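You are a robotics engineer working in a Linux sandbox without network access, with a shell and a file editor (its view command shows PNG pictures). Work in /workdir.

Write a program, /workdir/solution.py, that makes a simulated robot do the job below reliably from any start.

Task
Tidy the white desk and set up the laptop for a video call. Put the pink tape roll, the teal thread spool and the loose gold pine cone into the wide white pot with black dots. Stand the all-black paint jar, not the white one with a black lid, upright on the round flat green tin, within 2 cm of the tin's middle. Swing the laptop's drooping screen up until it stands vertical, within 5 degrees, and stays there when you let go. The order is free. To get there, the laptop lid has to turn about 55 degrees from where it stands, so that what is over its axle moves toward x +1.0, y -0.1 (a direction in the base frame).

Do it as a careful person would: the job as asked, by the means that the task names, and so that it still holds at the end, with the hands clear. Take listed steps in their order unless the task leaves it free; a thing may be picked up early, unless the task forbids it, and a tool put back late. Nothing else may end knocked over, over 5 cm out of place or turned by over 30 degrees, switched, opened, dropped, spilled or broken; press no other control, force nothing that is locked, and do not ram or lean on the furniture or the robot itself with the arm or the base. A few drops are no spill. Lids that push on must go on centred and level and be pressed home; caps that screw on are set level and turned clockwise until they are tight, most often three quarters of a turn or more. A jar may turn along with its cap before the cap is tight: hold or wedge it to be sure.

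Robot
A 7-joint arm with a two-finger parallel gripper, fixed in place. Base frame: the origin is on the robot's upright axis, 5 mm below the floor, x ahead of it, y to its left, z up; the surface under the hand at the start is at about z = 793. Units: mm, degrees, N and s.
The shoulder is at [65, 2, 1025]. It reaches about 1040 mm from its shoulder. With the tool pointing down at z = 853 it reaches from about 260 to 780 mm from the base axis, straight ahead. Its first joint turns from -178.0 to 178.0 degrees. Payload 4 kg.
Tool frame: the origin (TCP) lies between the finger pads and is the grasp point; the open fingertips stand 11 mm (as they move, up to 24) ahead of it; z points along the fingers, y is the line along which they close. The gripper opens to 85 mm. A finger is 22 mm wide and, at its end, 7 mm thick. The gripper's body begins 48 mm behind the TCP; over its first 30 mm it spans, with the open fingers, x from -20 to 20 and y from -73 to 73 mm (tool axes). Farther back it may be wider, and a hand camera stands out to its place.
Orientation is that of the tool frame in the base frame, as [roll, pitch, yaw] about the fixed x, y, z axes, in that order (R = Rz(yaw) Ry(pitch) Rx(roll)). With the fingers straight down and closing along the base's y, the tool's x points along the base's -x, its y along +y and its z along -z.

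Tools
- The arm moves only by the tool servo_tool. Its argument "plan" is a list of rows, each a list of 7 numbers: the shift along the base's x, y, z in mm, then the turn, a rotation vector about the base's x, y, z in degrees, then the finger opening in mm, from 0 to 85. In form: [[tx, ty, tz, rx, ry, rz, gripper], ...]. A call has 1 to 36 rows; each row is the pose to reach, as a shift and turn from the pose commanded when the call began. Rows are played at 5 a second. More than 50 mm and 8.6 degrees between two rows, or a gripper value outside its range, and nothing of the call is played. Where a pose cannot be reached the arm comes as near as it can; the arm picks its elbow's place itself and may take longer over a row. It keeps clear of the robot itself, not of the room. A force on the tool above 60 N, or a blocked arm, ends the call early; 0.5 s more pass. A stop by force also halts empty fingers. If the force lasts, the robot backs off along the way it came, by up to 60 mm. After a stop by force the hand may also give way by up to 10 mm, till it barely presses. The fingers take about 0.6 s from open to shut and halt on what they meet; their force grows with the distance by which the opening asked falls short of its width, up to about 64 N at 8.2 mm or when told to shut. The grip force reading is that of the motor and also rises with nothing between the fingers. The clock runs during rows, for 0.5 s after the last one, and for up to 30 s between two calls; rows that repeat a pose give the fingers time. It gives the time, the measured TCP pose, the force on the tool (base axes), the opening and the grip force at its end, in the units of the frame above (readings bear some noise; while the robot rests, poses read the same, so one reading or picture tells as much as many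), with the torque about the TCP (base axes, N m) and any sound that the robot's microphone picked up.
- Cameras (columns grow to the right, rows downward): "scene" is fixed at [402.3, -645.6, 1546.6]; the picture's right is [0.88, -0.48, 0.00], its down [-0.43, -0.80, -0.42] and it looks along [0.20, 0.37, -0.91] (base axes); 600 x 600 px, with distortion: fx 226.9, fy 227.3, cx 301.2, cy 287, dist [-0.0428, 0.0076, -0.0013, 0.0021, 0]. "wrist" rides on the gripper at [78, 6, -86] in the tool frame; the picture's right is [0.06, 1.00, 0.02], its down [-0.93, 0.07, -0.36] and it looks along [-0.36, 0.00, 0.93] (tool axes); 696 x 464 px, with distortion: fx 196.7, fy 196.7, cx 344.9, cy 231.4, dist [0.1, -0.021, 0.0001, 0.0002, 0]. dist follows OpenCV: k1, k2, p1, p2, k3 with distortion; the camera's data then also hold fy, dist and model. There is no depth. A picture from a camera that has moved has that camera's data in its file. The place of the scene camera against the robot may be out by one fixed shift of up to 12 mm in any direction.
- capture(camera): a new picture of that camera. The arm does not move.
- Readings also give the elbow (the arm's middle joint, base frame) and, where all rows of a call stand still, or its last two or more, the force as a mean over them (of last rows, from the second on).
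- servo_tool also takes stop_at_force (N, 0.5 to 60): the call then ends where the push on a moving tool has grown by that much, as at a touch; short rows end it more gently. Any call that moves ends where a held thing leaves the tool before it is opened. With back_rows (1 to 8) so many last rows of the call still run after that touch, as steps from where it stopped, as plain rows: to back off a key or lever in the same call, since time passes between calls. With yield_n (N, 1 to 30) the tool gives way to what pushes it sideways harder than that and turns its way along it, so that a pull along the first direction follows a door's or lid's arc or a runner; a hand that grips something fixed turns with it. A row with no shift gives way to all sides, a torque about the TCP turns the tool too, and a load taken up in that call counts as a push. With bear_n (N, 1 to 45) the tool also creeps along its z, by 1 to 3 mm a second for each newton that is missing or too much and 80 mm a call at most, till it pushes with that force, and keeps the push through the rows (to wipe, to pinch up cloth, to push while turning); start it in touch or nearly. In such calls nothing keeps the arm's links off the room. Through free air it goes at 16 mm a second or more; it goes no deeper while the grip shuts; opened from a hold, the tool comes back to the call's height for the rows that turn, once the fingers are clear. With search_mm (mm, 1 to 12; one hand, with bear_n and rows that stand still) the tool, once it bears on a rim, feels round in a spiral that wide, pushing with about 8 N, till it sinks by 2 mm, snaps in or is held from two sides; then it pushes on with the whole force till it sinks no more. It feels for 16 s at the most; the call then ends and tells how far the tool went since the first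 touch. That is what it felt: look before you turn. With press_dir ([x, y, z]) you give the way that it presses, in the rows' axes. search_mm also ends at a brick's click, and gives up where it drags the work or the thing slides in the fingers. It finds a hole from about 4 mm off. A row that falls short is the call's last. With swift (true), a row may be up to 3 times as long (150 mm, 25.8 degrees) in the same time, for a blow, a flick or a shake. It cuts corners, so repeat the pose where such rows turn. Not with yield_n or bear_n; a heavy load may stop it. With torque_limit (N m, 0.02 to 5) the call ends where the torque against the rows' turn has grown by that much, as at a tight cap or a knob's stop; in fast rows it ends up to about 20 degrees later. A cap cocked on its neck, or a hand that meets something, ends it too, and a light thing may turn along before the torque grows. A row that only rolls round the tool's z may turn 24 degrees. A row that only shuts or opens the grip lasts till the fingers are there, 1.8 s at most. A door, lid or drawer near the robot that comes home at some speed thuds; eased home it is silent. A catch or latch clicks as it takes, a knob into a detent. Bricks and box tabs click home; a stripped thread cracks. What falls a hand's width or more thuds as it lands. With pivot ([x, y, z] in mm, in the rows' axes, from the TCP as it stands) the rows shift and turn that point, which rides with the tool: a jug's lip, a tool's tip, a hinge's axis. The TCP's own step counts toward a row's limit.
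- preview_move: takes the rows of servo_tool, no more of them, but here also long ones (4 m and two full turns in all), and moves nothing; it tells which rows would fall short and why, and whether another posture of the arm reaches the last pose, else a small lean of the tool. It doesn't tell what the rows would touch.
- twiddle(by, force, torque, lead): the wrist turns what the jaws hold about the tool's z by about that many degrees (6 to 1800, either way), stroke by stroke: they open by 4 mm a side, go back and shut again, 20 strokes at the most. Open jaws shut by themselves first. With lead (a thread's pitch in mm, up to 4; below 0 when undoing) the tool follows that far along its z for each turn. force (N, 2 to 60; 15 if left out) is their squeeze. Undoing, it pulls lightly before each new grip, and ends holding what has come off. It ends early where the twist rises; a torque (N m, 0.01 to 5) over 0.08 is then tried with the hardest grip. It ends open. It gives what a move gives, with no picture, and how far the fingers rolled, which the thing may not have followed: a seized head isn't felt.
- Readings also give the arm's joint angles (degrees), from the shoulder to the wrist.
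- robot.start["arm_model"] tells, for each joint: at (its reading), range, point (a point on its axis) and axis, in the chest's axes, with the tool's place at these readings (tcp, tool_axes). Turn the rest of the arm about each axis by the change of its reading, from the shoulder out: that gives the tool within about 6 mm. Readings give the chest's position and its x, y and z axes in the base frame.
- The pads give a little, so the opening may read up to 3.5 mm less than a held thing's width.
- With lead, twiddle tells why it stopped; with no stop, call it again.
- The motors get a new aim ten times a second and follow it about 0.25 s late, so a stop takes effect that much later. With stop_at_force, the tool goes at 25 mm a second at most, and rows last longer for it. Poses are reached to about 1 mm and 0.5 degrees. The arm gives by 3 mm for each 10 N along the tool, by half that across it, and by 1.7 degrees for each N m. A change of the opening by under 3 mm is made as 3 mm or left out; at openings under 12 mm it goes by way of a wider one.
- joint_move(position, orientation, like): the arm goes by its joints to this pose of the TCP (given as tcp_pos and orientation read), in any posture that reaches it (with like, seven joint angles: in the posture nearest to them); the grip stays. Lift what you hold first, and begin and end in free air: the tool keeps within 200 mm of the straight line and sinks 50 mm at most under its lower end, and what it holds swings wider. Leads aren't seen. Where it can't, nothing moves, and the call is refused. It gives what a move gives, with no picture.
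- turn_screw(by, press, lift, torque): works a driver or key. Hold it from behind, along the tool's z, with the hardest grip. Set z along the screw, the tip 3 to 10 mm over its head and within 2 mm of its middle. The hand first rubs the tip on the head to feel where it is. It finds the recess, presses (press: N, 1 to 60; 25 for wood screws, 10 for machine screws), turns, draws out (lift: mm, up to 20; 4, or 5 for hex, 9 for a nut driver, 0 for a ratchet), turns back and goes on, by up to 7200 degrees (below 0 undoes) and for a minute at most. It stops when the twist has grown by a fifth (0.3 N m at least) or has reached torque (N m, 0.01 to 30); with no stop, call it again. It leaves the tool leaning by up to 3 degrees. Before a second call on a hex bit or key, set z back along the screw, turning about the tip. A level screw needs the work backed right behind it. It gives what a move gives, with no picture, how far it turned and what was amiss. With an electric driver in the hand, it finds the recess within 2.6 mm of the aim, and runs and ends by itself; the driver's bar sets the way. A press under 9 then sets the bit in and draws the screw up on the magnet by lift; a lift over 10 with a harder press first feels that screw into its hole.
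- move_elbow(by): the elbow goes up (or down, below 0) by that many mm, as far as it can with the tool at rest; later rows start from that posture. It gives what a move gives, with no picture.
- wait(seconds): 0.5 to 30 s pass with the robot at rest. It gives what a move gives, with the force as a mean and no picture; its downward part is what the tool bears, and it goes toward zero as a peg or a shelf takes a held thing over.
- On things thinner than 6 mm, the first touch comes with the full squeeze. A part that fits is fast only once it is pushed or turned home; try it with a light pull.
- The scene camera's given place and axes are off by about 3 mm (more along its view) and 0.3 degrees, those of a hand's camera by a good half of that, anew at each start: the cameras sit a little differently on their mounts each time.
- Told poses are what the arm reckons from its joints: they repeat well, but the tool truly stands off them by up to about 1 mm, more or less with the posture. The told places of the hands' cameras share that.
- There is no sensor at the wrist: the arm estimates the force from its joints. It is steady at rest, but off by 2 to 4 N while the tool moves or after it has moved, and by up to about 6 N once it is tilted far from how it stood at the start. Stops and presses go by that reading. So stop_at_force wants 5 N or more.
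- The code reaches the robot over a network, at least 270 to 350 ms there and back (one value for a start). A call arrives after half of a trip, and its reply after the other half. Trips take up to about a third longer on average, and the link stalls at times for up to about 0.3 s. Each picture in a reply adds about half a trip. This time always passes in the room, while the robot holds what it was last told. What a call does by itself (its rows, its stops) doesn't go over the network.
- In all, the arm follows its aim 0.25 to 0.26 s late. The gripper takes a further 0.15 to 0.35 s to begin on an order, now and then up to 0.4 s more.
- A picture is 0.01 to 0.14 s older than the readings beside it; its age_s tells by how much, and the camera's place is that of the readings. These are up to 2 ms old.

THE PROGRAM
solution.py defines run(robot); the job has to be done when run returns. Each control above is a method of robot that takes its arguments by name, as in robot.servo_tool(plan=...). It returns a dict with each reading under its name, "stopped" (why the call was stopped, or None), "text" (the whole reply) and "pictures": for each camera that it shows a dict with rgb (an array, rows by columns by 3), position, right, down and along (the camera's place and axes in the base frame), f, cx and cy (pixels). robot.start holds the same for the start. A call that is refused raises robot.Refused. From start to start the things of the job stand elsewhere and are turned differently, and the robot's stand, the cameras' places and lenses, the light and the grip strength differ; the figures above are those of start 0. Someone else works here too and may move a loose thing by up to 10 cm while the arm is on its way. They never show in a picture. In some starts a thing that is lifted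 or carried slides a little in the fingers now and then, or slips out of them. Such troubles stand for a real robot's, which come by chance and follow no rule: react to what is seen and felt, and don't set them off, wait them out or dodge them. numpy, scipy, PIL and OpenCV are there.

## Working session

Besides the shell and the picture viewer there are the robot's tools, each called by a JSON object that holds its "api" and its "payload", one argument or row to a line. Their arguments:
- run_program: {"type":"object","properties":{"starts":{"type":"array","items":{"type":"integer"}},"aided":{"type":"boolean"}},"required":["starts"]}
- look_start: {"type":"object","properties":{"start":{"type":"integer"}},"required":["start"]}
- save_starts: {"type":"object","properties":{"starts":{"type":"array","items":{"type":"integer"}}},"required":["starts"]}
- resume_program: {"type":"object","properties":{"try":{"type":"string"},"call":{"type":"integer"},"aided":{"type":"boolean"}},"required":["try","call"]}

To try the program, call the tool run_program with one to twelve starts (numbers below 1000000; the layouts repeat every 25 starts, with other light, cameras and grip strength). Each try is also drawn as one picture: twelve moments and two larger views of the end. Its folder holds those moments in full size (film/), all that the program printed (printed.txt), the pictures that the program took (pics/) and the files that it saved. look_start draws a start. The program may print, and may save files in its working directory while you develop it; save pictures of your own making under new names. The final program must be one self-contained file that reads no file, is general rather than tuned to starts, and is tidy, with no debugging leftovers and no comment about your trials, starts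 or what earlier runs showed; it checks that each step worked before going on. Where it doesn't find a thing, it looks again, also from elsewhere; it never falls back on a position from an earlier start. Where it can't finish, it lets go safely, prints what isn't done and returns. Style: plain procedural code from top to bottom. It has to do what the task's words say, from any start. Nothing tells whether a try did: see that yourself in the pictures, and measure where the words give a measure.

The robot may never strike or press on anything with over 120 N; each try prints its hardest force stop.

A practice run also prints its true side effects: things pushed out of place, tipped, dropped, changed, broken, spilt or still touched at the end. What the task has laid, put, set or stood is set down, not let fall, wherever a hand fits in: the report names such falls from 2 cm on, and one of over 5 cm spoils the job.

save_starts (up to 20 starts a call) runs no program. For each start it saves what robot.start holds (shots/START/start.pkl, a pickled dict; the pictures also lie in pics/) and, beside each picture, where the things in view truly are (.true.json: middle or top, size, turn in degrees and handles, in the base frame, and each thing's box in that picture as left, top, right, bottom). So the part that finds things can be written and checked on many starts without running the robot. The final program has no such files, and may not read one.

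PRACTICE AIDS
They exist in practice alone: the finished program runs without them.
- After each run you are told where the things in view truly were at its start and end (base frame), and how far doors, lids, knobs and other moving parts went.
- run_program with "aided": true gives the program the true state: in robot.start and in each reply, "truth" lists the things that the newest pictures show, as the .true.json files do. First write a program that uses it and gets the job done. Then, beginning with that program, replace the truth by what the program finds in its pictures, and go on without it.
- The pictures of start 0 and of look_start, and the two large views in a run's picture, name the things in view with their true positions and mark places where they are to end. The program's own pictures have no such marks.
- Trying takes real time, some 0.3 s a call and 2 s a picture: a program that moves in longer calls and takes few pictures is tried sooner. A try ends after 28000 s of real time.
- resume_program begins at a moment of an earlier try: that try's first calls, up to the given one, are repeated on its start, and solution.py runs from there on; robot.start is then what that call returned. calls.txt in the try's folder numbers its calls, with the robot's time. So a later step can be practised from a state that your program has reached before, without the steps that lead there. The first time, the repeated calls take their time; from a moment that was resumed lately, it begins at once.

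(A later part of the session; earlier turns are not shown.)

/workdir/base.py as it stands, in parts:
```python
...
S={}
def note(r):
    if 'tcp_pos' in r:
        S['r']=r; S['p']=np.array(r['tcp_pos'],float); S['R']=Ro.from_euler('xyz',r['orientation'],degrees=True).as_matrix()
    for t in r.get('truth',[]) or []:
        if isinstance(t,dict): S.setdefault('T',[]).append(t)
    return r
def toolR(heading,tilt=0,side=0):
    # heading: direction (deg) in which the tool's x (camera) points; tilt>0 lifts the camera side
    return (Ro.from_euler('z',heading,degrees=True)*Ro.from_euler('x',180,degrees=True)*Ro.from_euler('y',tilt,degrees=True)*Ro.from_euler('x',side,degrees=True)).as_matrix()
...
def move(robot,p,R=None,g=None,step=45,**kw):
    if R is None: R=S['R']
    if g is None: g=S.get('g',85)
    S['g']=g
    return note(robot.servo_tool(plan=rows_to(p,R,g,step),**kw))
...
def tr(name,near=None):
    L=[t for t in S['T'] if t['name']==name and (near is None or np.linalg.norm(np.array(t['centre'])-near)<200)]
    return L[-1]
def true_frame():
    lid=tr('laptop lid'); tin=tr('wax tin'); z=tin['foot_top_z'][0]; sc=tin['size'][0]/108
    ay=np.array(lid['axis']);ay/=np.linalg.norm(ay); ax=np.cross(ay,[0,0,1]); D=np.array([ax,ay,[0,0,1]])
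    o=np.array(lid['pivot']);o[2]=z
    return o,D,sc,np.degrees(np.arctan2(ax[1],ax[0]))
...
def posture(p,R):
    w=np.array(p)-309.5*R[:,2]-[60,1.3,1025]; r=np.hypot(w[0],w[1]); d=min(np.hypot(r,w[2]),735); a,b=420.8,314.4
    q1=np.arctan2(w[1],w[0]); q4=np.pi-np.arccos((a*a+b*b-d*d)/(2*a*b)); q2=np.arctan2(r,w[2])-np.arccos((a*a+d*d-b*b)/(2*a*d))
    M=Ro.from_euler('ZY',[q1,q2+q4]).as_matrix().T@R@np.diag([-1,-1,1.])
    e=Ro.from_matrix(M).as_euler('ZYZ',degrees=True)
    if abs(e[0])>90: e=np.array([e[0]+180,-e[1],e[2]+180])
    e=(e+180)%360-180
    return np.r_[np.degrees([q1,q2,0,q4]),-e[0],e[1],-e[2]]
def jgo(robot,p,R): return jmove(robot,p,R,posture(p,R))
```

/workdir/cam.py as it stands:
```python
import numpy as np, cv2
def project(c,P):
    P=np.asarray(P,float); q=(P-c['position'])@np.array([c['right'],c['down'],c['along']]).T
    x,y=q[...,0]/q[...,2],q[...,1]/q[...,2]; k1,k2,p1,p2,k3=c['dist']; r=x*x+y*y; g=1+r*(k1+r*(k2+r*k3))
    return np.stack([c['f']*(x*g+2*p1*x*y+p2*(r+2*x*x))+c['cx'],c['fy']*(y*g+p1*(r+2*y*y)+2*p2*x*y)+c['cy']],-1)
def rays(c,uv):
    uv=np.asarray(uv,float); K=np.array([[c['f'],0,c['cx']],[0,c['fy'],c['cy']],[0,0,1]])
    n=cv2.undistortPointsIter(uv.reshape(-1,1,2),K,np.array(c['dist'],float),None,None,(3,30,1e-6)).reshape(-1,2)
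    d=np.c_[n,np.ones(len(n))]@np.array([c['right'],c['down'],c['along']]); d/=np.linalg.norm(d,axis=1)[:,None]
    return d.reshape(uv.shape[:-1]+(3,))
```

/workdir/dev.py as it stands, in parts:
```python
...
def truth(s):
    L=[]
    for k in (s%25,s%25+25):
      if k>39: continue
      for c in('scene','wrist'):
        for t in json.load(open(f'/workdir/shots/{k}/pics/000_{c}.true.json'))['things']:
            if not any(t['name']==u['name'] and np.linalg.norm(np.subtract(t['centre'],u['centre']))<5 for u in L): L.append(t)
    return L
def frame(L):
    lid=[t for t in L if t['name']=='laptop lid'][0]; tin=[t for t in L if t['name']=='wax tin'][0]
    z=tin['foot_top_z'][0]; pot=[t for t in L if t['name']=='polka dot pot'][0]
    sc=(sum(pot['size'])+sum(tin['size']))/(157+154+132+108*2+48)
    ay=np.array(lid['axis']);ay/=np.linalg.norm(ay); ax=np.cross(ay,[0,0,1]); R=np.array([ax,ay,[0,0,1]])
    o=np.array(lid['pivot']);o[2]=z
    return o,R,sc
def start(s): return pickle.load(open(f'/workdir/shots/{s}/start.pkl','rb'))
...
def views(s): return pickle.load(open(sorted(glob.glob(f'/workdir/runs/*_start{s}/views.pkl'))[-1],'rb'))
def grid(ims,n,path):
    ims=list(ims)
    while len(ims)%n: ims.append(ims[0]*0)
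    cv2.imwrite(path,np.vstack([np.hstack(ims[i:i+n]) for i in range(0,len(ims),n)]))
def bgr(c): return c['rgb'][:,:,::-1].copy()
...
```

```bash
cd /workdir && cat > t4.py <<'E'
from dev import *
import collections
grid([cv2.resize(bgr(start(k)['pictures']['wrist']),None,fx=.55,fy=.55,interpolation=cv2.INTER_AREA) for k in (0,1,2,3,4,5,8,10,13,15,20,24)],4,'v/a.png')
for k in range(25):
    s=start(k); o,R,sc=frame(truth(k)); print(k,s['tcp_pos'],np.round(s['orientation']),o.round(),s['pictures']['scene']['position'].round(),round(s['pictures']['scene']['f']))
names=collections.defaultdict(list)
for k in range(25):
    L=truth(k); o,R,sc=frame(L)
    for t in L:
        p=R@(np.array(t['centre'])-o)/sc
        if -500<p[0]<150 and -800<p[1]<600 and -10<p[2]<300: names[t['name']].append(p)
for n,v in names.items(): v=np.array(v); print(n,len(v),v.min(0).round(),v.max(0).round())
E
python3 t4.py
```

```text
0 [376.8, 3.9, 1208.6] [180.   0. 180.] [ 752. -234.  793.] [ 402. -646. 1547.] 227
1 [338.6, -311.7, 1100.1] [-180.    0.  180.] [ 720. -213.  724.] [ 401.  641. 1483.] 321
2 [270.8, -260.6, 1138.3] [-180.    0.  180.] [ 742. -237.  770.] [ 403.  492. 1374.] 329
3 [420.6, 155.3, 1196.5] [180.   0. 180.] [676. 398. 785.] [  56.  498. 1379.] 258
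4 [397.3, 228.6, 1154.3] [180.   0. 180.] [ 822. -195.  802.] [ 403. -645. 1558.] 245
5 [371.2, 61.5, 1197.6] [ 180.    0. -180.] [ 852. -153.  806.] [ 403.  493. 1563.] 324
6 [374.9, 32.4, 1217.8] [-180.    0.  180.] [ 745. -277.  781.] [ 404.  491. 1378.] 299
7 [376.1, -17.1, 1136.3] [-180.    0.  180.] [ 753. -222.  766.] [ 401.  492. 1369.] 259
8 [367.1, 83.7, 1174.1] [180.   0. 180.] [ 835. -113.  788.] [ 404.  493. 1384.] 286
9 [374.6, -35.0, 1196.0] [ 180.    0. -180.] [ 817. -111.  803.] [ 404.  493. 1399.] 251
10 [335.6, -314.2, 1069.1] [180.  -0. 180.] [ 728. -251.  693.] [  55.  491. 1452.] 249
11 [446.5, 108.0, 1105.7] [180.   0. 180.] [ 766. -212.  727.] [ 224. -644. 1485.] 264
12 [396.2, 233.4, 1130.4] [-180.    0. -180.] [ 761. -111.  779.] [ 403. -495. 1533.] 253
13 [422.3, 166.4, 1194.5] [180.   0. 180.] [ 747. -239.  803.] [ 224. -645. 1558.] 247
14 [331.1, 178.8, 1173.2] [-180.    0. -180.] [ 810. -103.  797.] [ 404. -645. 1553.] 289
15 [465.8, -280.0, 1091.0] [ 180.    0. -180.] [821. -46. 733.] [ 403.  493. 1492.] 266
16 [385.0, -251.3, 1178.6] [-180.    0. -180.] [ 802. -118.  801.] [ 403.  642. 1557.] 333
17 [370.3, 64.6, 1161.6] [180.   0. 180.] [ 781. -219.  804.] [  57. -646. 1561.] 291
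18 [377.1, -11.0, 1171.3] [-180.    0.  180.] [ 753. -243.  792.] [ 404.  494. 1548.] 313
19 [437.8, 46.9, 1151.6] [180.   0. 180.] [ 779. -178.  768.] [ 226. -646. 1522.] 324
20 [422.3, -182.4, 1097.1] [-180.    0.  180.] [ 731. -134.  699.] [ 227.  493. 1298.] 316
21 [374.8, -34.6, 1152.5] [-180.    0.  180.] [ 786. -211.  770.] [ 224. -645. 1524.] 293
22 [375.8, 15.7, 1155.4] [-180.    0. -180.] [ 785. -172.  769.] [ 402. -645. 1522.] 277
23 [373.3, 48.5, 1161.7] [-180.    0. -180.] [ 751. -193.  720.] [ 225. -644. 1478.] 281
24 [372.8, -52.9, 1153.0] [ 180.    0. -180.] [ 809. -207.  728.] [ 404.  492. 1327.] 279
paper tape roll 25 [-413.  219.    7.] [-220.  382.    9.]
polka dot pot 25 [-321. -513.   65.] [-202. -450.   67.]
thread spool 25 [-439.  254.   28.] [-257.  391.   30.]
pine cone 25 [-400.  262.   33.] [-262.  370.   35.]
chalk paint pot 31 [-423.  369.   38.] [-126.  474.   40.]
wax tin 25 [-303.  389.   23.] [-237.  492.   25.]
laptop lid 25 [-117.   -1.  177.] [-116.    1.  183.]
note slip 41 [-364. -172.    0.] [-340.  123.    1.]
laptop power key 10 [-254. -185.   92.] [-251. -182.   98.]
bead jar 5 [-230. -315.   50.] [-206. -301.   52.]
computer mouse 6 [-363. -323.   17.] [-315. -310.   19.]
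paint brush 6 [-136. -396.  132.] [ -47. -359.  161.]
laptop 14 [-144.   -1.   83.] [-142.    1.   88.]
laptop riser 10 [-147.   -1.   36.] [-144.    1.   39.]
pine cone topiary 2 [-95. 504. 134.] [-93. 505. 136.]
```

View /workdir/v/a.png

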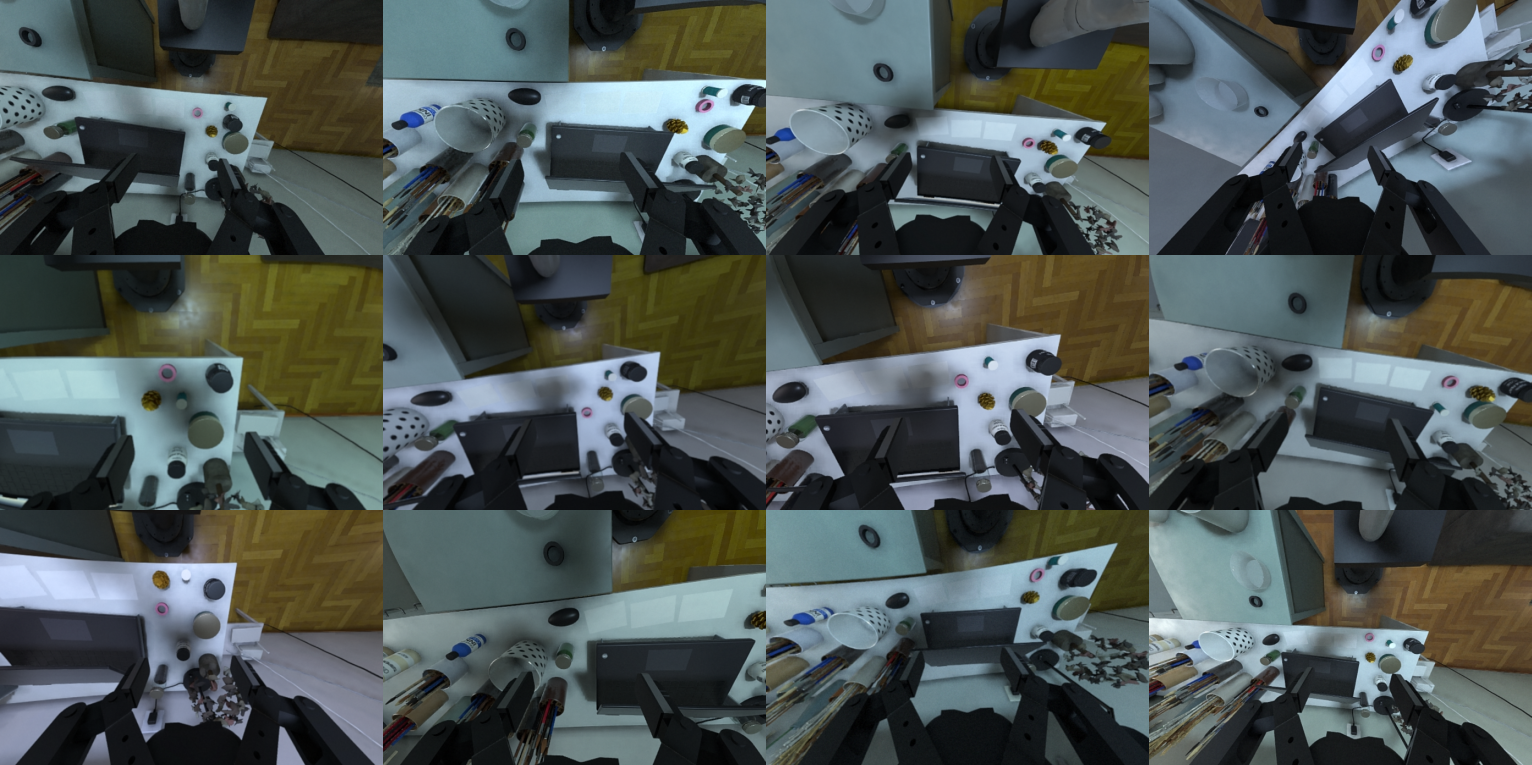

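```bash
cd /workdir && cat > t4.py <<'E'
from dev import *
a=pickle.load(open('runs/019_start0/views.pkl','rb')); b=views(103)
print(a.keys(),b.keys())
grid([bgr(a[k]) for k in('topl','farl')]+[bgr(b[k]) for k in('mid','left','near1','pot')],2,'v/a.png')
E
python3 t4.py
```

```text
dict_keys(['home', 'top', 'topl', 'topr', 'far', 'farl', 'farr']) dict_keys(['start', 'scene', 'mid', 'right', 'pot', 'left', 'near1', 'near2', 'truth'])
```

View /workdir/v/a.png

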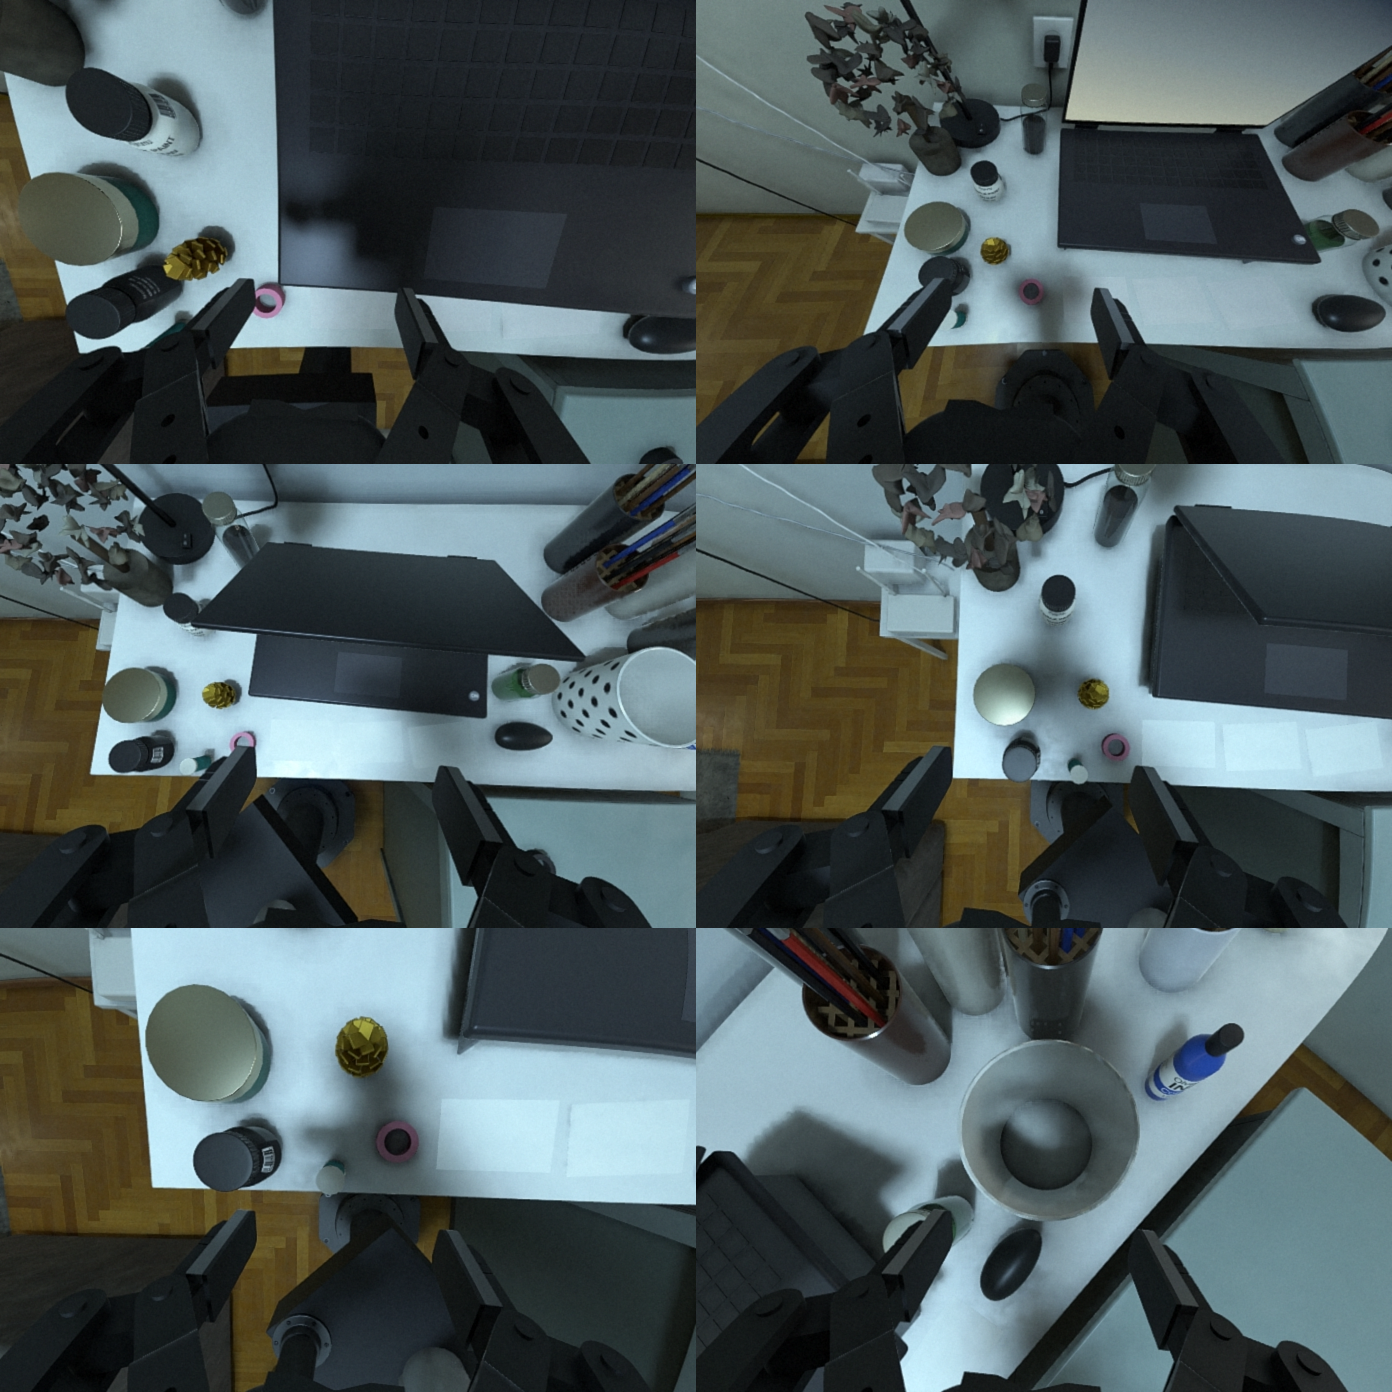

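```bash
cd /workdir && cat > e24.py <<'E'
CAM=np.array([78,0,-86.])
def ok(p,R):
    d=np.linalg.norm(p-309.5*R[:,2]-[60,1.3,1025]); q=posture(p,R)
    return 285<d<705 and abs(q[5])<112 and abs(q[6])<165
def run(robot):
    note(robot.start); o,D,sc,yaw=true_frame(); V={'start':robot.start['pictures']['wrist'],'scene':robot.start['pictures']['scene']}
    def cap(n): V[n]=note(robot.capture(camera='wrist'))['pictures']['wrist']
    jgo(robot,[360,0,1200],toolR(0,30)); cap('first')
    for n,c,head,tilt in (('lapR',(-370,-130,440),5,35),('lapL',(-370,260,420),-20,35),('t1',(-370,230,320),15,12),('t2',(-370,480,320),5,8),('mid',(-380,0,380),0,12),('right',(-380,-330,400),-35,20)):
        R=toolR(yaw+head,tilt); p=o+(np.array(c)*[sc,sc,1])@D-R@CAM; k=0
        while not ok(p,R) and k<12: p=p+[0,0,10]; k+=1
        move(robot,p,R); cap(n); print(n,k,np.round(S['r']['joint angles']).astype(int)[1:6],S['r']['stopped'] or '',end='; ')
    pot=np.array(tr('polka dot pot')['centre']); az=np.degrees(np.arctan2(pot[1],pot[0]-60)); R=toolR(az,25)
    p=pot+[0,0,66+200]-60*np.array([np.cos(np.radians(az)),np.sin(np.radians(az)),0])-R@CAM
    move(robot,p,R); cap('pot'); print('pot',ok(p,R))
    T=[]
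    for t in S['T']:
        if not any(t['name']==u['name'] and np.linalg.norm(np.subtract(t['centre'],u['centre']))<5 for u in T): T.append(t)
    V['truth']=T; pickle.dump(V,open('views.pkl','wb'))
    move(robot,[330,-200,1250],toolR(-30,25))
E
cat base.py e24.py > solution.py
```

```text
(no output)
```

{"api": "run_program", "payload": {
  "starts": [201,203,205,210],
  "aided": true
}}

```text
start 201: the program ran to its end; ended at 35 s after 17 calls; force stops 0; side effects: none; picture: runs/024_start201/film.png
truly, at the start (base frame, mm): paper tape roll middle [437.0, 144.0, 731.0], turned 108.0 degrees; polka dot pot middle [413.0, -590.0, 783.0], turned -161.0 degrees; thread spool middle [384.0, 134.0, 750.0], turned 83.0 degrees; pine cone middle [495.0, 59.0, 754.0], turned -92.0 degrees; chalk paint pot middle [405.0, 250.0, 759.0], turned -93.0 degrees; wax tin middle [563.0, 240.0, 745.0], turned -91.0 degrees; laptop lid middle [615.0, -198.0, 887.0], turned to 35.0 degrees (shut 0.0, open 125.0); chalk paint pot middle [814.0, 9.0, 1207.0], turned -134.0 degrees; acrylic paint bottle middle [800.0, -65.0, 1217.0], turned -126.0 degrees; bead jar middle [831.0, 104.0, 1211.0], turned -94.0 degrees; acrylic paint bottle middle [794.0, -106.0, 1217.0], turned -126.0 degrees; chalk paint pot middle [652.0, 136.0, 759.0], turned -94.0 degrees; acrylic paint bottle middle [795.0, -147.0, 1217.0], turned -87.0 degrees; note slip middle [410.0, -56.0, 724.0], its own corners [[377.0, 6.0, 724.0], [368.0, -113.0, 724.0], [444.0, -118.0, 724.0], [453.0, 0.0, 724.0]], 100% lying open; pine cone topiary middle [690.0, 217.0, 849.0], turned -122.0 degrees; acrylic paint bottle middle [788.0, -193.0, 1217.0], turned -111.0 degrees
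truly, at the end (base frame, mm): paper tape roll middle [437.0, 144.0, 731.0], turned 108.0 degrees; polka dot pot middle [413.0, -590.0, 783.0], turned -161.0 degrees; thread spool middle [384.0, 134.0, 750.0], turned 83.0 degrees; pine cone middle [495.0, 59.0, 754.0], turned -92.0 degrees; chalk paint pot middle [405.0, 250.0, 759.0], turned -93.0 degrees; wax tin middle [563.0, 240.0, 745.0], turned -91.0 degrees; laptop lid middle [615.0, -198.0, 887.0], turned to 35.0 degrees (shut 0.0, open 125.0)
truly, parts that move: laptop lid turns from 0 (shut) to 125 (open) degrees: 35 at the start, 35 to 35 on the way, 35 at the end; laptop power key slides from 0 (shut) to 3 (open) mm: -0 at the start, -0 to -0 on the way, -0 at the end
lapR 0 [-19  87 116 -12  43] ; lapL 0 [ -4 -72 122  38  49] ; t1 0 [  0 -31 130  -1  38] ; t2 0 [ 19 -23 105  17  54] ; mid 0 [ -6  18 122  -4  53] ; right 0 [ 16  36  99 -24  52] ; pot True

start 203: the program ran to its end; ended at 35 s after 17 calls; force stops 0; side effects: none; picture: runs/024_start203/film.png
truly, at the start (base frame, mm): paper tape roll middle [242.0, 314.0, 793.0], turned -56.0 degrees; polka dot pot middle [819.0, -88.0, 850.0], turned -59.0 degrees; thread spool middle [163.0, 337.0, 814.0], turned 161.0 degrees; pine cone middle [274.0, 414.0, 818.0], turned 12.0 degrees; chalk paint pot middle [106.0, 415.0, 824.0], turned -69.0 degrees; wax tin middle [157.0, 516.0, 809.0], turned -25.0 degrees; laptop lid middle [592.0, 320.0, 963.0], turned to 35.0 degrees (shut 0.0, open 125.0); note slip middle [332.0, 242.0, 786.0], its own corners [[257.0, 256.0, 785.0], [351.0, 167.0, 785.0], [408.0, 228.0, 786.0], [313.0, 316.0, 785.0]], 100% lying open; chalk paint pot middle [334.0, 577.0,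 824.0], turned -43.0 degrees
truly, at the end (base frame, mm): paper tape roll middle [242.0, 314.0, 793.0], turned -56.0 degrees; polka dot pot middle [819.0, -88.0, 850.0], turned -59.0 degrees; thread spool middle [163.0, 337.0, 814.0], turned 161.0 degrees; pine cone middle [274.0, 414.0, 818.0], turned 12.0 degrees; chalk paint pot middle [106.0, 415.0, 824.0], turned -69.0 degrees; wax tin middle [157.0, 516.0, 809.0], turned -25.0 degrees; laptop lid middle [592.0, 320.0, 963.0], turned to 35.0 degrees (shut 0.0, open 125.0); tall tub middle [286.0, -392.0, 904.0], turned -42.0 degrees; clear tub middle [436.0, -264.0, 868.0], turned -52.0 degrees; paper tape roll middle [506.0, -178.0, 845.0], turned -43.0 degrees
truly, parts that move: laptop lid turns from 0 (shut) to 125 (open) degrees: 35 at the start, 35 to 35 on the way, 35 at the end; laptop power key slides from 0 (shut) to 3 (open) mm: -0 at the start, -0 to -0 on the way, -0 at the end
lapR 0 [  2  35 104 -37  64] ; lapL 0 [-12 -67 112  22  54] ; t1 0 [ -5 -11 120  -2  52] ; t2 0 [ 19 -24  93  16  66] ; mid 0 [ -8  20 111  -3  66] ; right 0 [ 20  42  84 -26  66] ; pot True

start 205: the program ran to its end; ended at 39 s after 17 calls; force stops 0; side effects: none; picture: runs/024_start205/film.png
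truly, at the start (base frame, mm): paper tape roll middle [620.0, 110.0, 814.0], turned 5.0 degrees; polka dot pot middle [587.0, -611.0, 873.0], turned 164.0 degrees; thread spool middle [440.0, 202.0, 836.0], turned 146.0 degrees; pine cone middle [519.0, 187.0, 841.0], turned 34.0 degrees; chalk paint pot middle [430.0, 281.0, 846.0], turned 97.0 degrees; wax tin middle [597.0, 316.0, 831.0], turned -69.0 degrees; laptop lid middle [733.0, -153.0, 992.0], turned to 35.0 degrees (shut 0.0, open 125.0); note slip middle [482.0, -28.0, 807.0], its own corners [[435.0, 36.0, 807.0], [444.0, -98.0, 807.0], [529.0, -92.0, 807.0], [520.0, 41.0, 807.0]], 100% lying open; note slip middle [492.0, -178.0, 807.0], its own corners [[441.0, -117.0, 807.0], [459.0, -250.0, 807.0], [544.0, -238.0, 807.0], [525.0, -106.0, 807.0]], 100% lying open; laptop power key middle [595.0, -340.0, 906.0], slid to -0.0 (shut 0.0, open 3.0); laptop middle [707.0, -153.0, 895.0], turned -90.0 degrees
truly, at the end (base frame, mm): paper tape roll middle [620.0, 110.0, 814.0], turned 5.0 degrees; polka dot pot middle [587.0, -611.0, 873.0], turned 164.0 degrees; thread spool middle [440.0, 202.0, 836.0], turned 146.0 degrees; pine cone middle [519.0, 187.0, 841.0], turned 34.0 degrees; chalk paint pot middle [430.0, 281.0, 846.0], turned 97.0 degrees; wax tin middle [597.0, 316.0, 831.0], turned -69.0 degrees; laptop lid middle [733.0, -153.0, 992.0], turned to 35.0 degrees (shut 0.0, open 125.0)
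truly, parts that move: laptop lid turns from 0 (shut) to 125 (open) degrees: 35 at the start, 35 to 35 on the way, 35 at the end; laptop power key slides from 0 (shut) to 3 (open) mm: -0 at the start, -0 to -0 on the way, -0 at the end
lapR 0 [ 11  54  93 -44  71] ; lapL 0 [ -1 -26 106  33  59] ; t1 0 [  2 -10 110  -1  56] ; t2 0 [ 21 -15  85  12  70] ; mid 0 [ 1 19 99 -7 69] ; right 0 [ 26  32  69 -25  71] ; pot True

start 210: the program ran to its end; ended at 37 s after 17 calls; force stops 0; side effects: none; picture: runs/024_start210/film.png
truly, at the start (base frame, mm): paper tape roll middle [437.0, 41.0, 700.0], turned -141.0 degrees; polka dot pot middle [398.0, -616.0, 751.0], turned -170.0 degrees; thread spool middle [531.0, 31.0, 719.0], turned 122.0 degrees; pine cone middle [464.0, 132.0, 723.0], turned -101.0 degrees; chalk paint pot middle [442.0, 225.0, 728.0], turned -36.0 degrees; wax tin middle [548.0, 180.0, 714.0], turned -103.0 degrees; laptop lid middle [626.0, -232.0, 852.0], turned to 35.0 degrees (shut 0.0, open 125.0); laptop middle [604.0, -228.0, 768.0], turned -100.0 degrees; acrylic paint bottle middle [805.0, -149.0, 1178.0], turned -128.0 degrees; note slip middle [433.0, -87.0, 693.0], its own corners [[402.0, -25.0, 693.0], [389.0, -140.0, 693.0], [463.0, -149.0, 693.0], [476.0, -33.0, 693.0]], 100% lying open; acrylic paint bottle middle [813.0, -110.0, 1178.0], turned -129.0 degrees; acrylic paint bottle middle [805.0, -189.0, 1178.0], turned -89.0 degrees; acrylic paint bottle middle [796.0, -234.0, 1178.0], turned -113.0 degrees; note slip middle [418.0, -216.0, 693.0], its own corners [[383.0, -156.0, 693.0], [379.0, -272.0, 693.0], [453.0, -276.0, 693.0], [458.0, -159.0, 694.0]], 100% lying open; laptop power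 key middle [479.0, -370.0, 777.0], slid to -0.0 (shut 0.0, open 3.0); acrylic paint bottle middle [794.0, -272.0, 1178.0], turned -103.0 degrees
truly, at the end (base frame, mm): paper tape roll middle [437.0, 41.0, 700.0], turned -141.0 degrees; polka dot pot middle [398.0, -616.0, 751.0], turned -170.0 degrees; thread spool middle [531.0, 31.0, 719.0], turned 122.0 degrees; pine cone middle [464.0, 132.0, 723.0], turned -101.0 degrees; chalk paint pot middle [442.0, 225.0, 728.0], turned -36.0 degrees; wax tin middle [548.0, 180.0, 714.0], turned -103.0 degrees; laptop lid middle [626.0, -232.0, 852.0], turned to 35.0 degrees (shut 0.0, open 125.0)
truly, parts that move: laptop lid turns from 0 (shut) to 125 (open) degrees: 35 at the start, 35 to 35 on the way, 35 at the end; laptop power key slides from 0 (shut) to 3 (open) mm: -0 at the start, -0 to -0 on the way, -0 at the end
lapR 0 [-19 101 117 -13  36] ; lapL 0 [  4 -44 126  50  46] ; t1 0 [ 12 -58 130  19  33] ; t2 0 [ 28 -44 106  32  53] ; mid 0 [  2 -28 121  -7  46] ; right 0 [ 20 -19  98   1  44] ; pot True
```

```bash
cd /workdir && cat > t4.py <<'E'
from dev import *
ims=[]
for s in (201,205):
    b=views(s); print(b['first']['f'])
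    ims+=[cv2.resize(bgr(b[k])[:340],None,fx=.62,fy=.62,interpolation=cv2.INTER_AREA) for k in('first','lapR','lapL','t1','t2','mid','right','pot')]
grid(ims,4,'v/a.png')
E
python3 t4.py
```

```text
263.8
245.6
```

View /workdir/v/a.png

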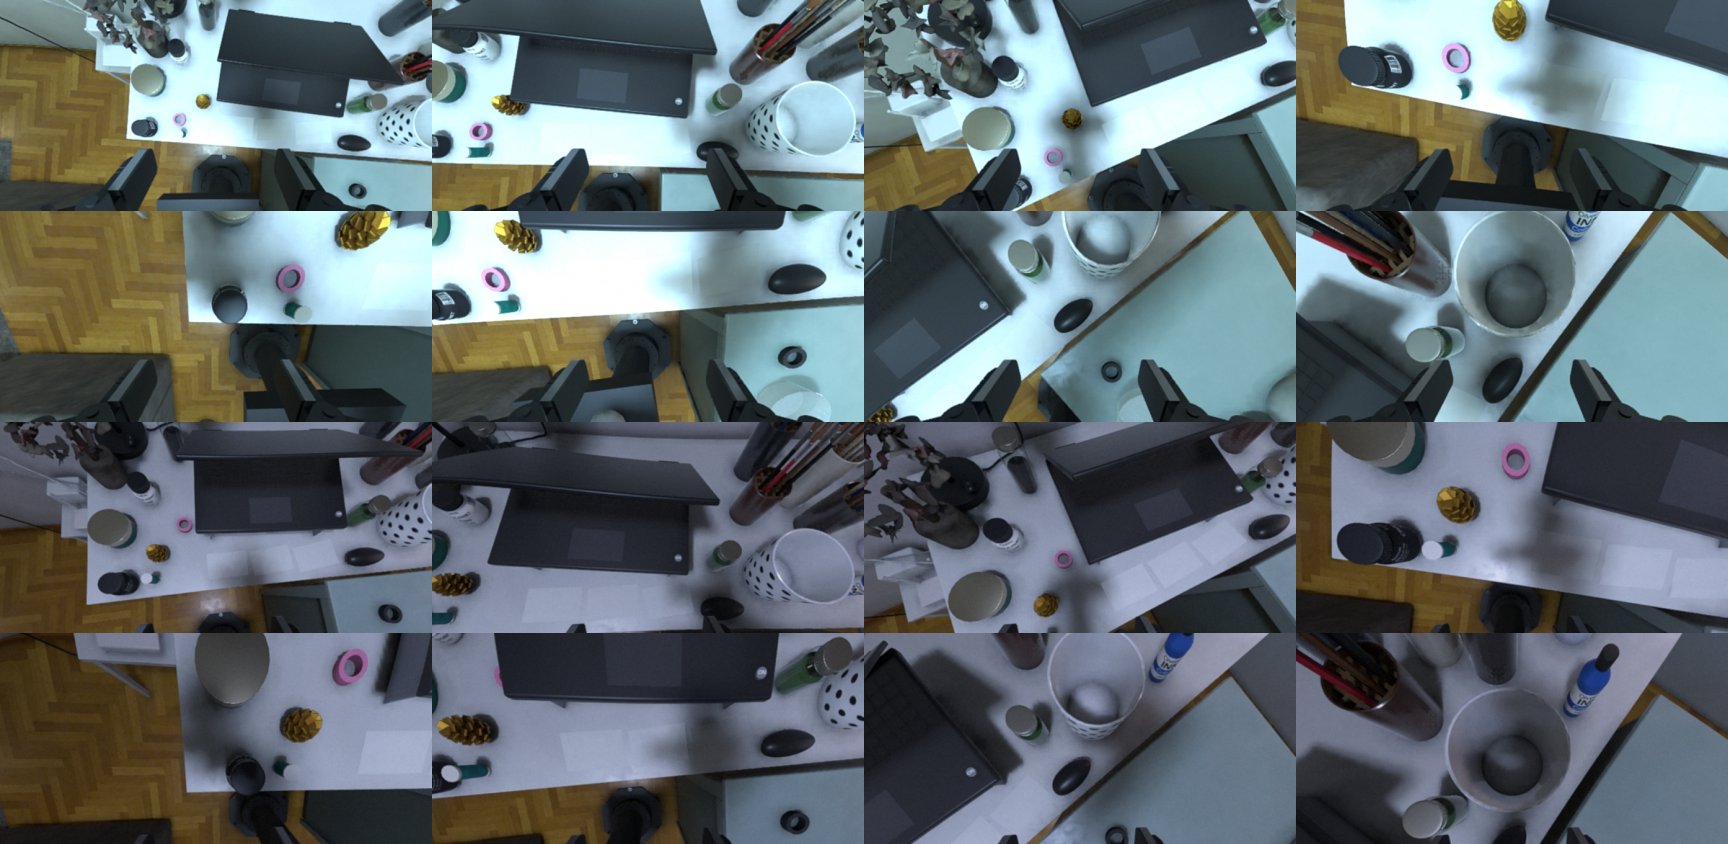

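```bash
cd /workdir && cat > t4.py <<'E'
from dev import *
from scipy.spatial.transform import Rotation as Ro
A=[]
for k in range(40):
    s=start(k); c=s['pictures']['wrist']; R=Ro.from_euler('xyz',s['orientation'],degrees=True).as_matrix()
    p=R.T@(c['position']-s['tcp_pos']); a=R.T@c['along']; r=R.T@c['right']
    top=R.T@rays(c,[c['cx'],0]); 
    A.append([*p,np.degrees(np.arctan2(a[0],a[2])),np.degrees(np.arcsin(a[1])),np.degrees(np.arcsin(r[0])),c['f'],np.degrees(np.arctan2(top[0],top[2])),np.degrees(np.arctan2(14-p[0],12-p[2])),*c['rgb'].shape[:2],c['dist'][0]*10])
A=np.array(A); print(A.min(0)); print(np.median(A,0)); print(A.max(0)); print(A[:,[3,6,7,8]].T.round())
print({start(k)['pictures']['wrist'].get('model') for k in range(40)})
E
python3 t4.py
```

```text
[ 72.8  -6.4 -86.6 -30.4  -4.   -6.1 172.5  12.1 -36.  464.  696.    0.5]
[ 79.   -1.5 -83.5 -26.2  -0.1  -0.6 204.9  20.2 -34.4 464.  696.    0.9]
[ 84.7   5.6 -79.8 -20.5   4.1   5.  289.2  28.  -32.1 464.  696.    1. ]
[[-21. -26. -27. -26. -21. -21. -30. -27. -25. -21. -27. -30. -26. -27. -23. -26. -24. -24. -25. -23. -29. -29. -29. -26. -23. -26. -28. -20. -29. -23. -25. -27. -25. -25. -28. -24. -27. -27. -23.
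  -29.]
 [197. 246. 210. 172. 289. 219. 207. 181. 266. 196. 242. 244. 202. 216. 186. 257. 200. 186. 205. 199. 205. 173. 196. 262. 186. 197. 245. 232. 201. 205. 228. 233. 204. 211. 203. 177. 240. 234. 176.
  231.]
 [ 26.  15.  20.  24.  18.  23.  16.  22.  15.  26.  17.  12.  20.  17.  27.  16.  23.  25.  21.  25.  16.  23.  18.  15.  28.  22.  14.  22.  18.  23.  19.  17.  22.  20.  19.  27.  14.  16.  28.
   16.]
 [-33. -36. -35. -34. -35. -33. -34. -34. -34. -36. -35. -32. -32. -35. -33. -35. -34. -33. -33. -35. -35. -34. -33. -35. -35. -34. -36. -33. -34. -33. -35. -36. -32. -35. -34. -35. -35. -35. -36.
  -36.]]
{'radial'}
```

```bash
cd /workdir && sed -n '/^def run/,$p' runs/009_start7/solution.py; for s in 7 1 2 10; do cut -c1-200 runs/009_start$s/printed.txt | head -12; done; echo; cut -c1-250 runs/006_start110/printed.txt | head -30
```

```text
def run(robot):
    r=note(robot.start)
    o,D,sc,yaw=true_frame(); piv=np.array(tr('laptop lid')['pivot'])
    jmove(robot,np.array([460,-200,1180])@D,toolR(yaw,30),[-yaw+25,0,0,85,0,65,10])
    F=lambda: D@(np.array(S['r']['ft_force'])-f0)
    R=toolR(yaw,35); b=piv+np.array([-250*sc,0,-3])@D-R@[-11,0,24]
    move(robot,b+[-80,0,160]@D,R,0); move(robot,b+[-10,0,20]@D,R,0); move(robot,b+[0,0,6],R,0,step=3); f0=np.array(S['r']['ft_force'])
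    move(robot,b+[0,0,-6],R,0,step=2); s=f'press {F()} z {(S["p"]-b)[2]:.1f}'
    move(robot,b+[-12,0,-6]@D,R,0,step=1.5); s+=f' pull {F()} {(D@(tr("laptop lid")["pivot"]-piv))[0]:.0f}'
    move(robot,b+[4,0,-6]@D,R,0,step=1.5); s+=f' push {F()} {(D@(tr("laptop lid")["pivot"]-piv))[0]:.0f}'
    print(s)
    move(robot,b+[-10,0,20]@D,R,0);move(robot,b+[-80,0,240]@D,R,0)
    piv=np.array(tr('laptop lid')['pivot'])
    R2=toolR(yaw,15)
    def at(a,rad,off=0):
        a=np.radians(a); return piv+np.array([-rad*np.cos(a)+(3.5+off)*np.sin(a),0,rad*np.sin(a)+(3.5+off)*np.cos(a)])@D-R2@[-11,0,24]
    rc=190
    move(robot,at(35,rc)+[0,0,110],R2,0);move(robot,at(35,rc,20),R2,0); move(robot,at(35,rc,8),R2,0,step=3); f0=np.array(S['r']['ft_force']); s=''
    for a in(33,31,29,26):
        move(robot,at(a,rc),R2,0,step=2); f=F(); an=tr('laptop lid')['now']; s+=' %.1f:%.2f'%(an,(f[0]*np.sin(np.radians(an))+f[2]*np.cos(np.radians(an)))*rc/1000)
    print('sc %.2f'%sc,s,F(),(D@(tr("laptop lid")["pivot"]-piv))[0].round())
press [ 0.9 -1.1  9.7] z -1.7 pull [13.  -2.  11.3] 0 push [-3.6  0.3 29. ] 0
sc 0.98  34.6:1.06 30.8:1.15 29.3:1.03 26.0:0.97 [ 2.9 -0.4  4.3] 0.0
press [-7.3  1.6  9. ] z -0.6 pull [-0.4  0.8 16.6] 0 push [-11.4   1.1  28.9] 5
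sc 0.91  32.4:0.17 30.9:0.74 28.7:1.00 25.8:0.78 [1.6 0.6 3.8] 0.0
press [ 1.8 -3.1 19.7] z -1.2 pull [15.  -4.8 19.9] 0 push [-2.7 -5.6 45.5] 0
sc 0.98  34.8:1.79 31.3:1.81 28.6:1.80 25.8:1.84 [8.  0.9 6.9] 0.0
press [-3.5 -1.2 10.7] z -1.5 pull [ 7.6 -2.3 12.6] 0 push [-9.1 -0.1 28.1] 0
sc 0.89  32.4:0.09 31.1:0.40 29.4:0.28 26.3:0.39 [1.3 0.9 1.7] 0.0

pre [429.2, -203.3, 994.6] [-0.8, 0.6, -1.4] 0.0 64.0 [59.2, -40.9, 79.9, 144.9, -54.0, -22.0, 89.0] None 
under [443.5, -206.0, 977.1] [0.1, 2.0, -3.1] 0.0 64.9 [107.1, -101.7, 26.6, 145.1, -77.9, -117.4, 123.4] None 
35 [467.0, -208.9, 958.4] [-0.6, 1.4, -2.7] 0.0 64.4 [109.7, -108.3, 28.9, 144.9, -68.5, -117.3, 130.4] None 
40 [530.9, -215.4, 923.0] [-6.2, 3.7, 0.3] 0.0 70.6 [102.3, -113.0, 55.4, 142.4, -45.3, -95.2, 132.0] None 
45 [546.8, -217.2, 935.9] [-0.1, 0.6, -3.7] 0.0 64.2 [102.3, -108.5, 57.8, 139.6, -46.0, -91.7, 128.8] None 
50 [558.3, -220.0, 949.7] [0.3, 1.9, -3.5] 0.0 64.4 [103.4, -105.7, 57.0, 137.0, -47.6, -91.1, 128.5] None 
{'name': 'laptop lid', 'centre': [665.0, -236.0, 845.0], 'moves': 'turns', 'axis': [0.19, 0.98, 0.0], 'pivot': [771.0, -256.0, 780.0], 'now': 31.4, 'shut_open': [0.0, 125.0]}
55 [574.1, -223.0, 961.0] [-1.5, 1.6, -4.3] 0.0 64.7 [104.6, -104.8, 55.9, 133.7, -48.6, -89.5, 130.1] None 
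60 [589.6, -225.8, 972.6] [-0.8, 1.7, -3.6] 0.0 64.2 [106.6, -103.1, 55.4, 130.9, -48.3, -89.8, 130.4] None 
65 [606.1, -228.2, 981.3] [0.0, 2.4, -4.1] 0.0 64.4 [107.7, -101.9, 55.6, 127.9, -48.2, -88.1, 130.7] None 
70 [624.0, -232.1, 990.7] [-1.1, 0.3, -2.8] 0.0 64.5 [109.3, -101.0, 54.6, 123.8, -49.2, -87.0, 132.9] None 
{'name': 'laptop lid', 'centre': [665.0, -236.0, 845.0], 'moves': 'turns', 'axis': [0.19, 0.98, 0.0], 'pivot': [771.0, -256.0, 780.0], 'now': 31.4, 'shut_open': [0.0, 125.0]}
75 [642.5, -235.0, 994.9] [-0.2, 2.3, -2.9] 0.0 65.1 [110.9, -99.8, 55.8, 120.8, -47.9, -85.8, 133.1] None 
80 [660.4, -238.9, 999.9] [-0.7, 1.0, -4.2] 0.0 64.3 [112.2, -99.7, 55.7, 117.5, -47.4, -84.1, 134.6] None 
85 [679.6, -242.1, 1003.2] [-0.7, 1.3, -2.7] 0.0 64.6 [113.9, -99.3, 55.8, 113.8, -47.0, -82.7, 136.2] None 
90 [698.9, -245.5, 1003.7] [-0.9, 1.5, -3.4] 0.0 64.9 [115.2, -98.7, 56.7, 110.2, -46.5, -80.5, 137.1] None 
{'name': 'laptop lid', 'centre': [665.0, -236.0, 845.0], 'moves': 'turns', 'axis': [0.19, 0.98, 0.0], 'pivot': [771.0, -256.0, 780.0], 'now': 31.4, 'shut_open': [0.0, 125.0]}
{'name': 'laptop lid', 'centre': [665.0, -236.0, 845.0], 'moves': 'turns', 'axis': [0.19, 0.98, 0.0], 'pivot': [771.0, -256.0, 780.0], 'now': 31.4, 'shut_open': [0.0, 125.0]}
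touch [437.5, 41.4, 709.1] [-1.3, -0.3, 0.5] 70.4 0.2 [140.1, -78.6, 105.2, 121.5, -92.1, -71.2, 89.8] stopped in row 10: the force on the tool changed by as much as was asked; the commanded pose now lies on the row's line, as far along as the tool g
[ 728. -251.  693.] t: 51.0
tcp_pos: [437.5, 41.4, 709.1]
orientation: [180.0, 0.1, -10.5]
ft_force: [-1.3, -0.3, 0.5]
torque: [0.14, 0.02, 0.05]
finger_gap: 70.4
grip_force: 0.2
joint angles: [140.1, -78.6, 105.2, 121.5, -92.1, -71.2, 89.8]
elbow: [384.0, -252.9, 1114.0]
joints allow a turn about the tool's z of: [320.0, -80.0]
chest position: [-0.0, 0.0, 1024.6]
```

```bash
cd /workdir && sed -n '/^def run/,$p' runs/008_start0/solution.py; cut -c1-200 runs/008_start0/printed.txt | head -20; echo; cut -c1-220 runs/006_start110/printed.txt | tail -n +33 | head -20
```

```text
def run(robot):
    r=note(robot.start)
    o,D,sc,yaw=true_frame(); piv=np.array(tr('laptop lid')['pivot'])
    jmove(robot,np.array([460,-200,1180])@D,toolR(yaw+15,40),[-yaw+25,0,0,85,0,65,10])
    R=toolR(yaw+15,60); tip=R@[11,0,24]
    def at(a,rad,off=0):
        a=np.radians(a); return piv+np.array([-rad*np.cos(a)-(3.5+off)*np.sin(a),0,rad*np.sin(a)-(3.5+off)*np.cos(a)])@D-tip
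    R2=toolR(yaw,15); top=at(35,170,-7)+tip-R2@[-11,0,24]
    move(robot,top+[0,0,100],R2,0);move(robot,top+[0,0,25],R2,0); move(robot,top+[0,0,10],R2,0,step=3); f0=np.array(S['r']['ft_force'])
    move(robot,top+[-6,0,-10],R2,0,step=2); f1=np.array(S['r']['ft_force']); f=D@(f1-f0); a0=tr('laptop lid')['now']
    print('close',f,'tau-g %.2f'%((f[0]*np.sin(.58)+f[2]*np.cos(.58))*.170),a0,'sc %.2f'%sc)
    move(robot,top+[0,0,120],R2,0)
    piv=np.array(tr('laptop lid')['pivot']); rc=284*sc-14
    move(robot,at(35,rc+70,0),R,0);move(robot,at(a0,rc+40,20),R,0);move(robot,at(a0,rc,20),R,0); move(robot,at(a0,rc,8),R,0,step=3);f0=np.array(S['r']['ft_force'])
    a=a0-1.5; s=''
    for b in (38,45,55,65,75,90):
        path(robot,[(at(x,rc),R,0) for x in np.linspace(a,b,8)[1:]]); a=b; t=tr('laptop lid'); f=D@(S['r']['ft_force']-f0); sl=(D@(t['pivot']-piv))[0]
        s+=f"{t['now']:.0f}/{sl:.0f}mm({f[0]:.0f},{f[2]:.0f}) "
        if sl>15: break
    print(s)
close [2.6 1.8 2.3] tau-g 0.57 31.2 sc 1.00
38/1mm(-2,-5) 46/1mm(-1,-3) 55/1mm(-1,-3) 65/2mm(-4,-2) 75/2mm(-4,0) 90/2mm(-3,2) 

grip [436.9, 40.5, 717.7] [-0.1, -1.3, -2.1] 42.0 22.3 [139.8, -77.6, 104.3, 121.6, -93.4, -71.5, 90.2] None 
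lift [437.2, 41.3, 920.0] [-0.6, 0.7, -0.1] 42.0 22.1 [134.1, -58.2, 82.2, 111.6, -122.2, -85.0, 103.1] None 
above [397.3, -616.1, 872.8] [0.4, 0.6, -2.2] 38.4 0.0 [91.1, -76.1, 90.4, 61.5, -94.0, -83.9, 145.8] stopped in row 15: the held thing left the tool; the commanded pose is now the measured one 
in [403.0, -624.1, 813.2] [0.6, 1.4, 0.8] 38.4 0.0 [91.4, -81.2, 92.7, 62.3, -90.2, -79.3, 144.2] None 
down [407.0, -634.3, 753.9] [-0.4, 0.7, -1.0] 38.4 0.1 [92.7, -86.2, 94.8, 59.8, -87.2, -75.6, 145.2] None 
{'name': 'polka dot pot', 'centre': [398.0, -616.0, 751.0], 'size': [140.0, 136.0, 117.0], 'yaw': -170.0, 'tilt': 0, 'foot_top_z': [693.0, 810.0]} {'name': 'paper tape roll', 'centre': [429.0, -617.0, 705.0], 'size': [43
open [407.1, -634.2, 753.9] [0.0, 0.9, -1.7] 48.4 0.1 [92.6, -86.2, 94.7, 59.9, -87.2, -75.6, 145.7] None 
{'name': 'polka dot pot', 'centre': [397.0, -617.0, 751.0], 'size': [140.0, 136.0, 117.0], 'yaw': -170.0, 'tilt': 0, 'foot_top_z': [693.0, 810.0]} {'name': 'paper tape roll', 'centre': [428.0, -618.0, 705.0], 'size': [43
above [398.4, -615.8, 873.3] [-0.4, -0.7, -2.2] 48.4 0.1 [90.9, -76.7, 89.2, 61.9, -93.0, -84.2, 145.1] None 
{'name': 'polka dot pot', 'centre': [397.0, -617.0, 751.0], 'size': [140.0, 136.0, 117.0], 'yaw': -170.0, 'tilt': 0, 'foot_top_z': [693.0, 810.0]} {'name': 'paper tape roll', 'centre': [428.0, -618.0, 705.0], 'size': [43
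```

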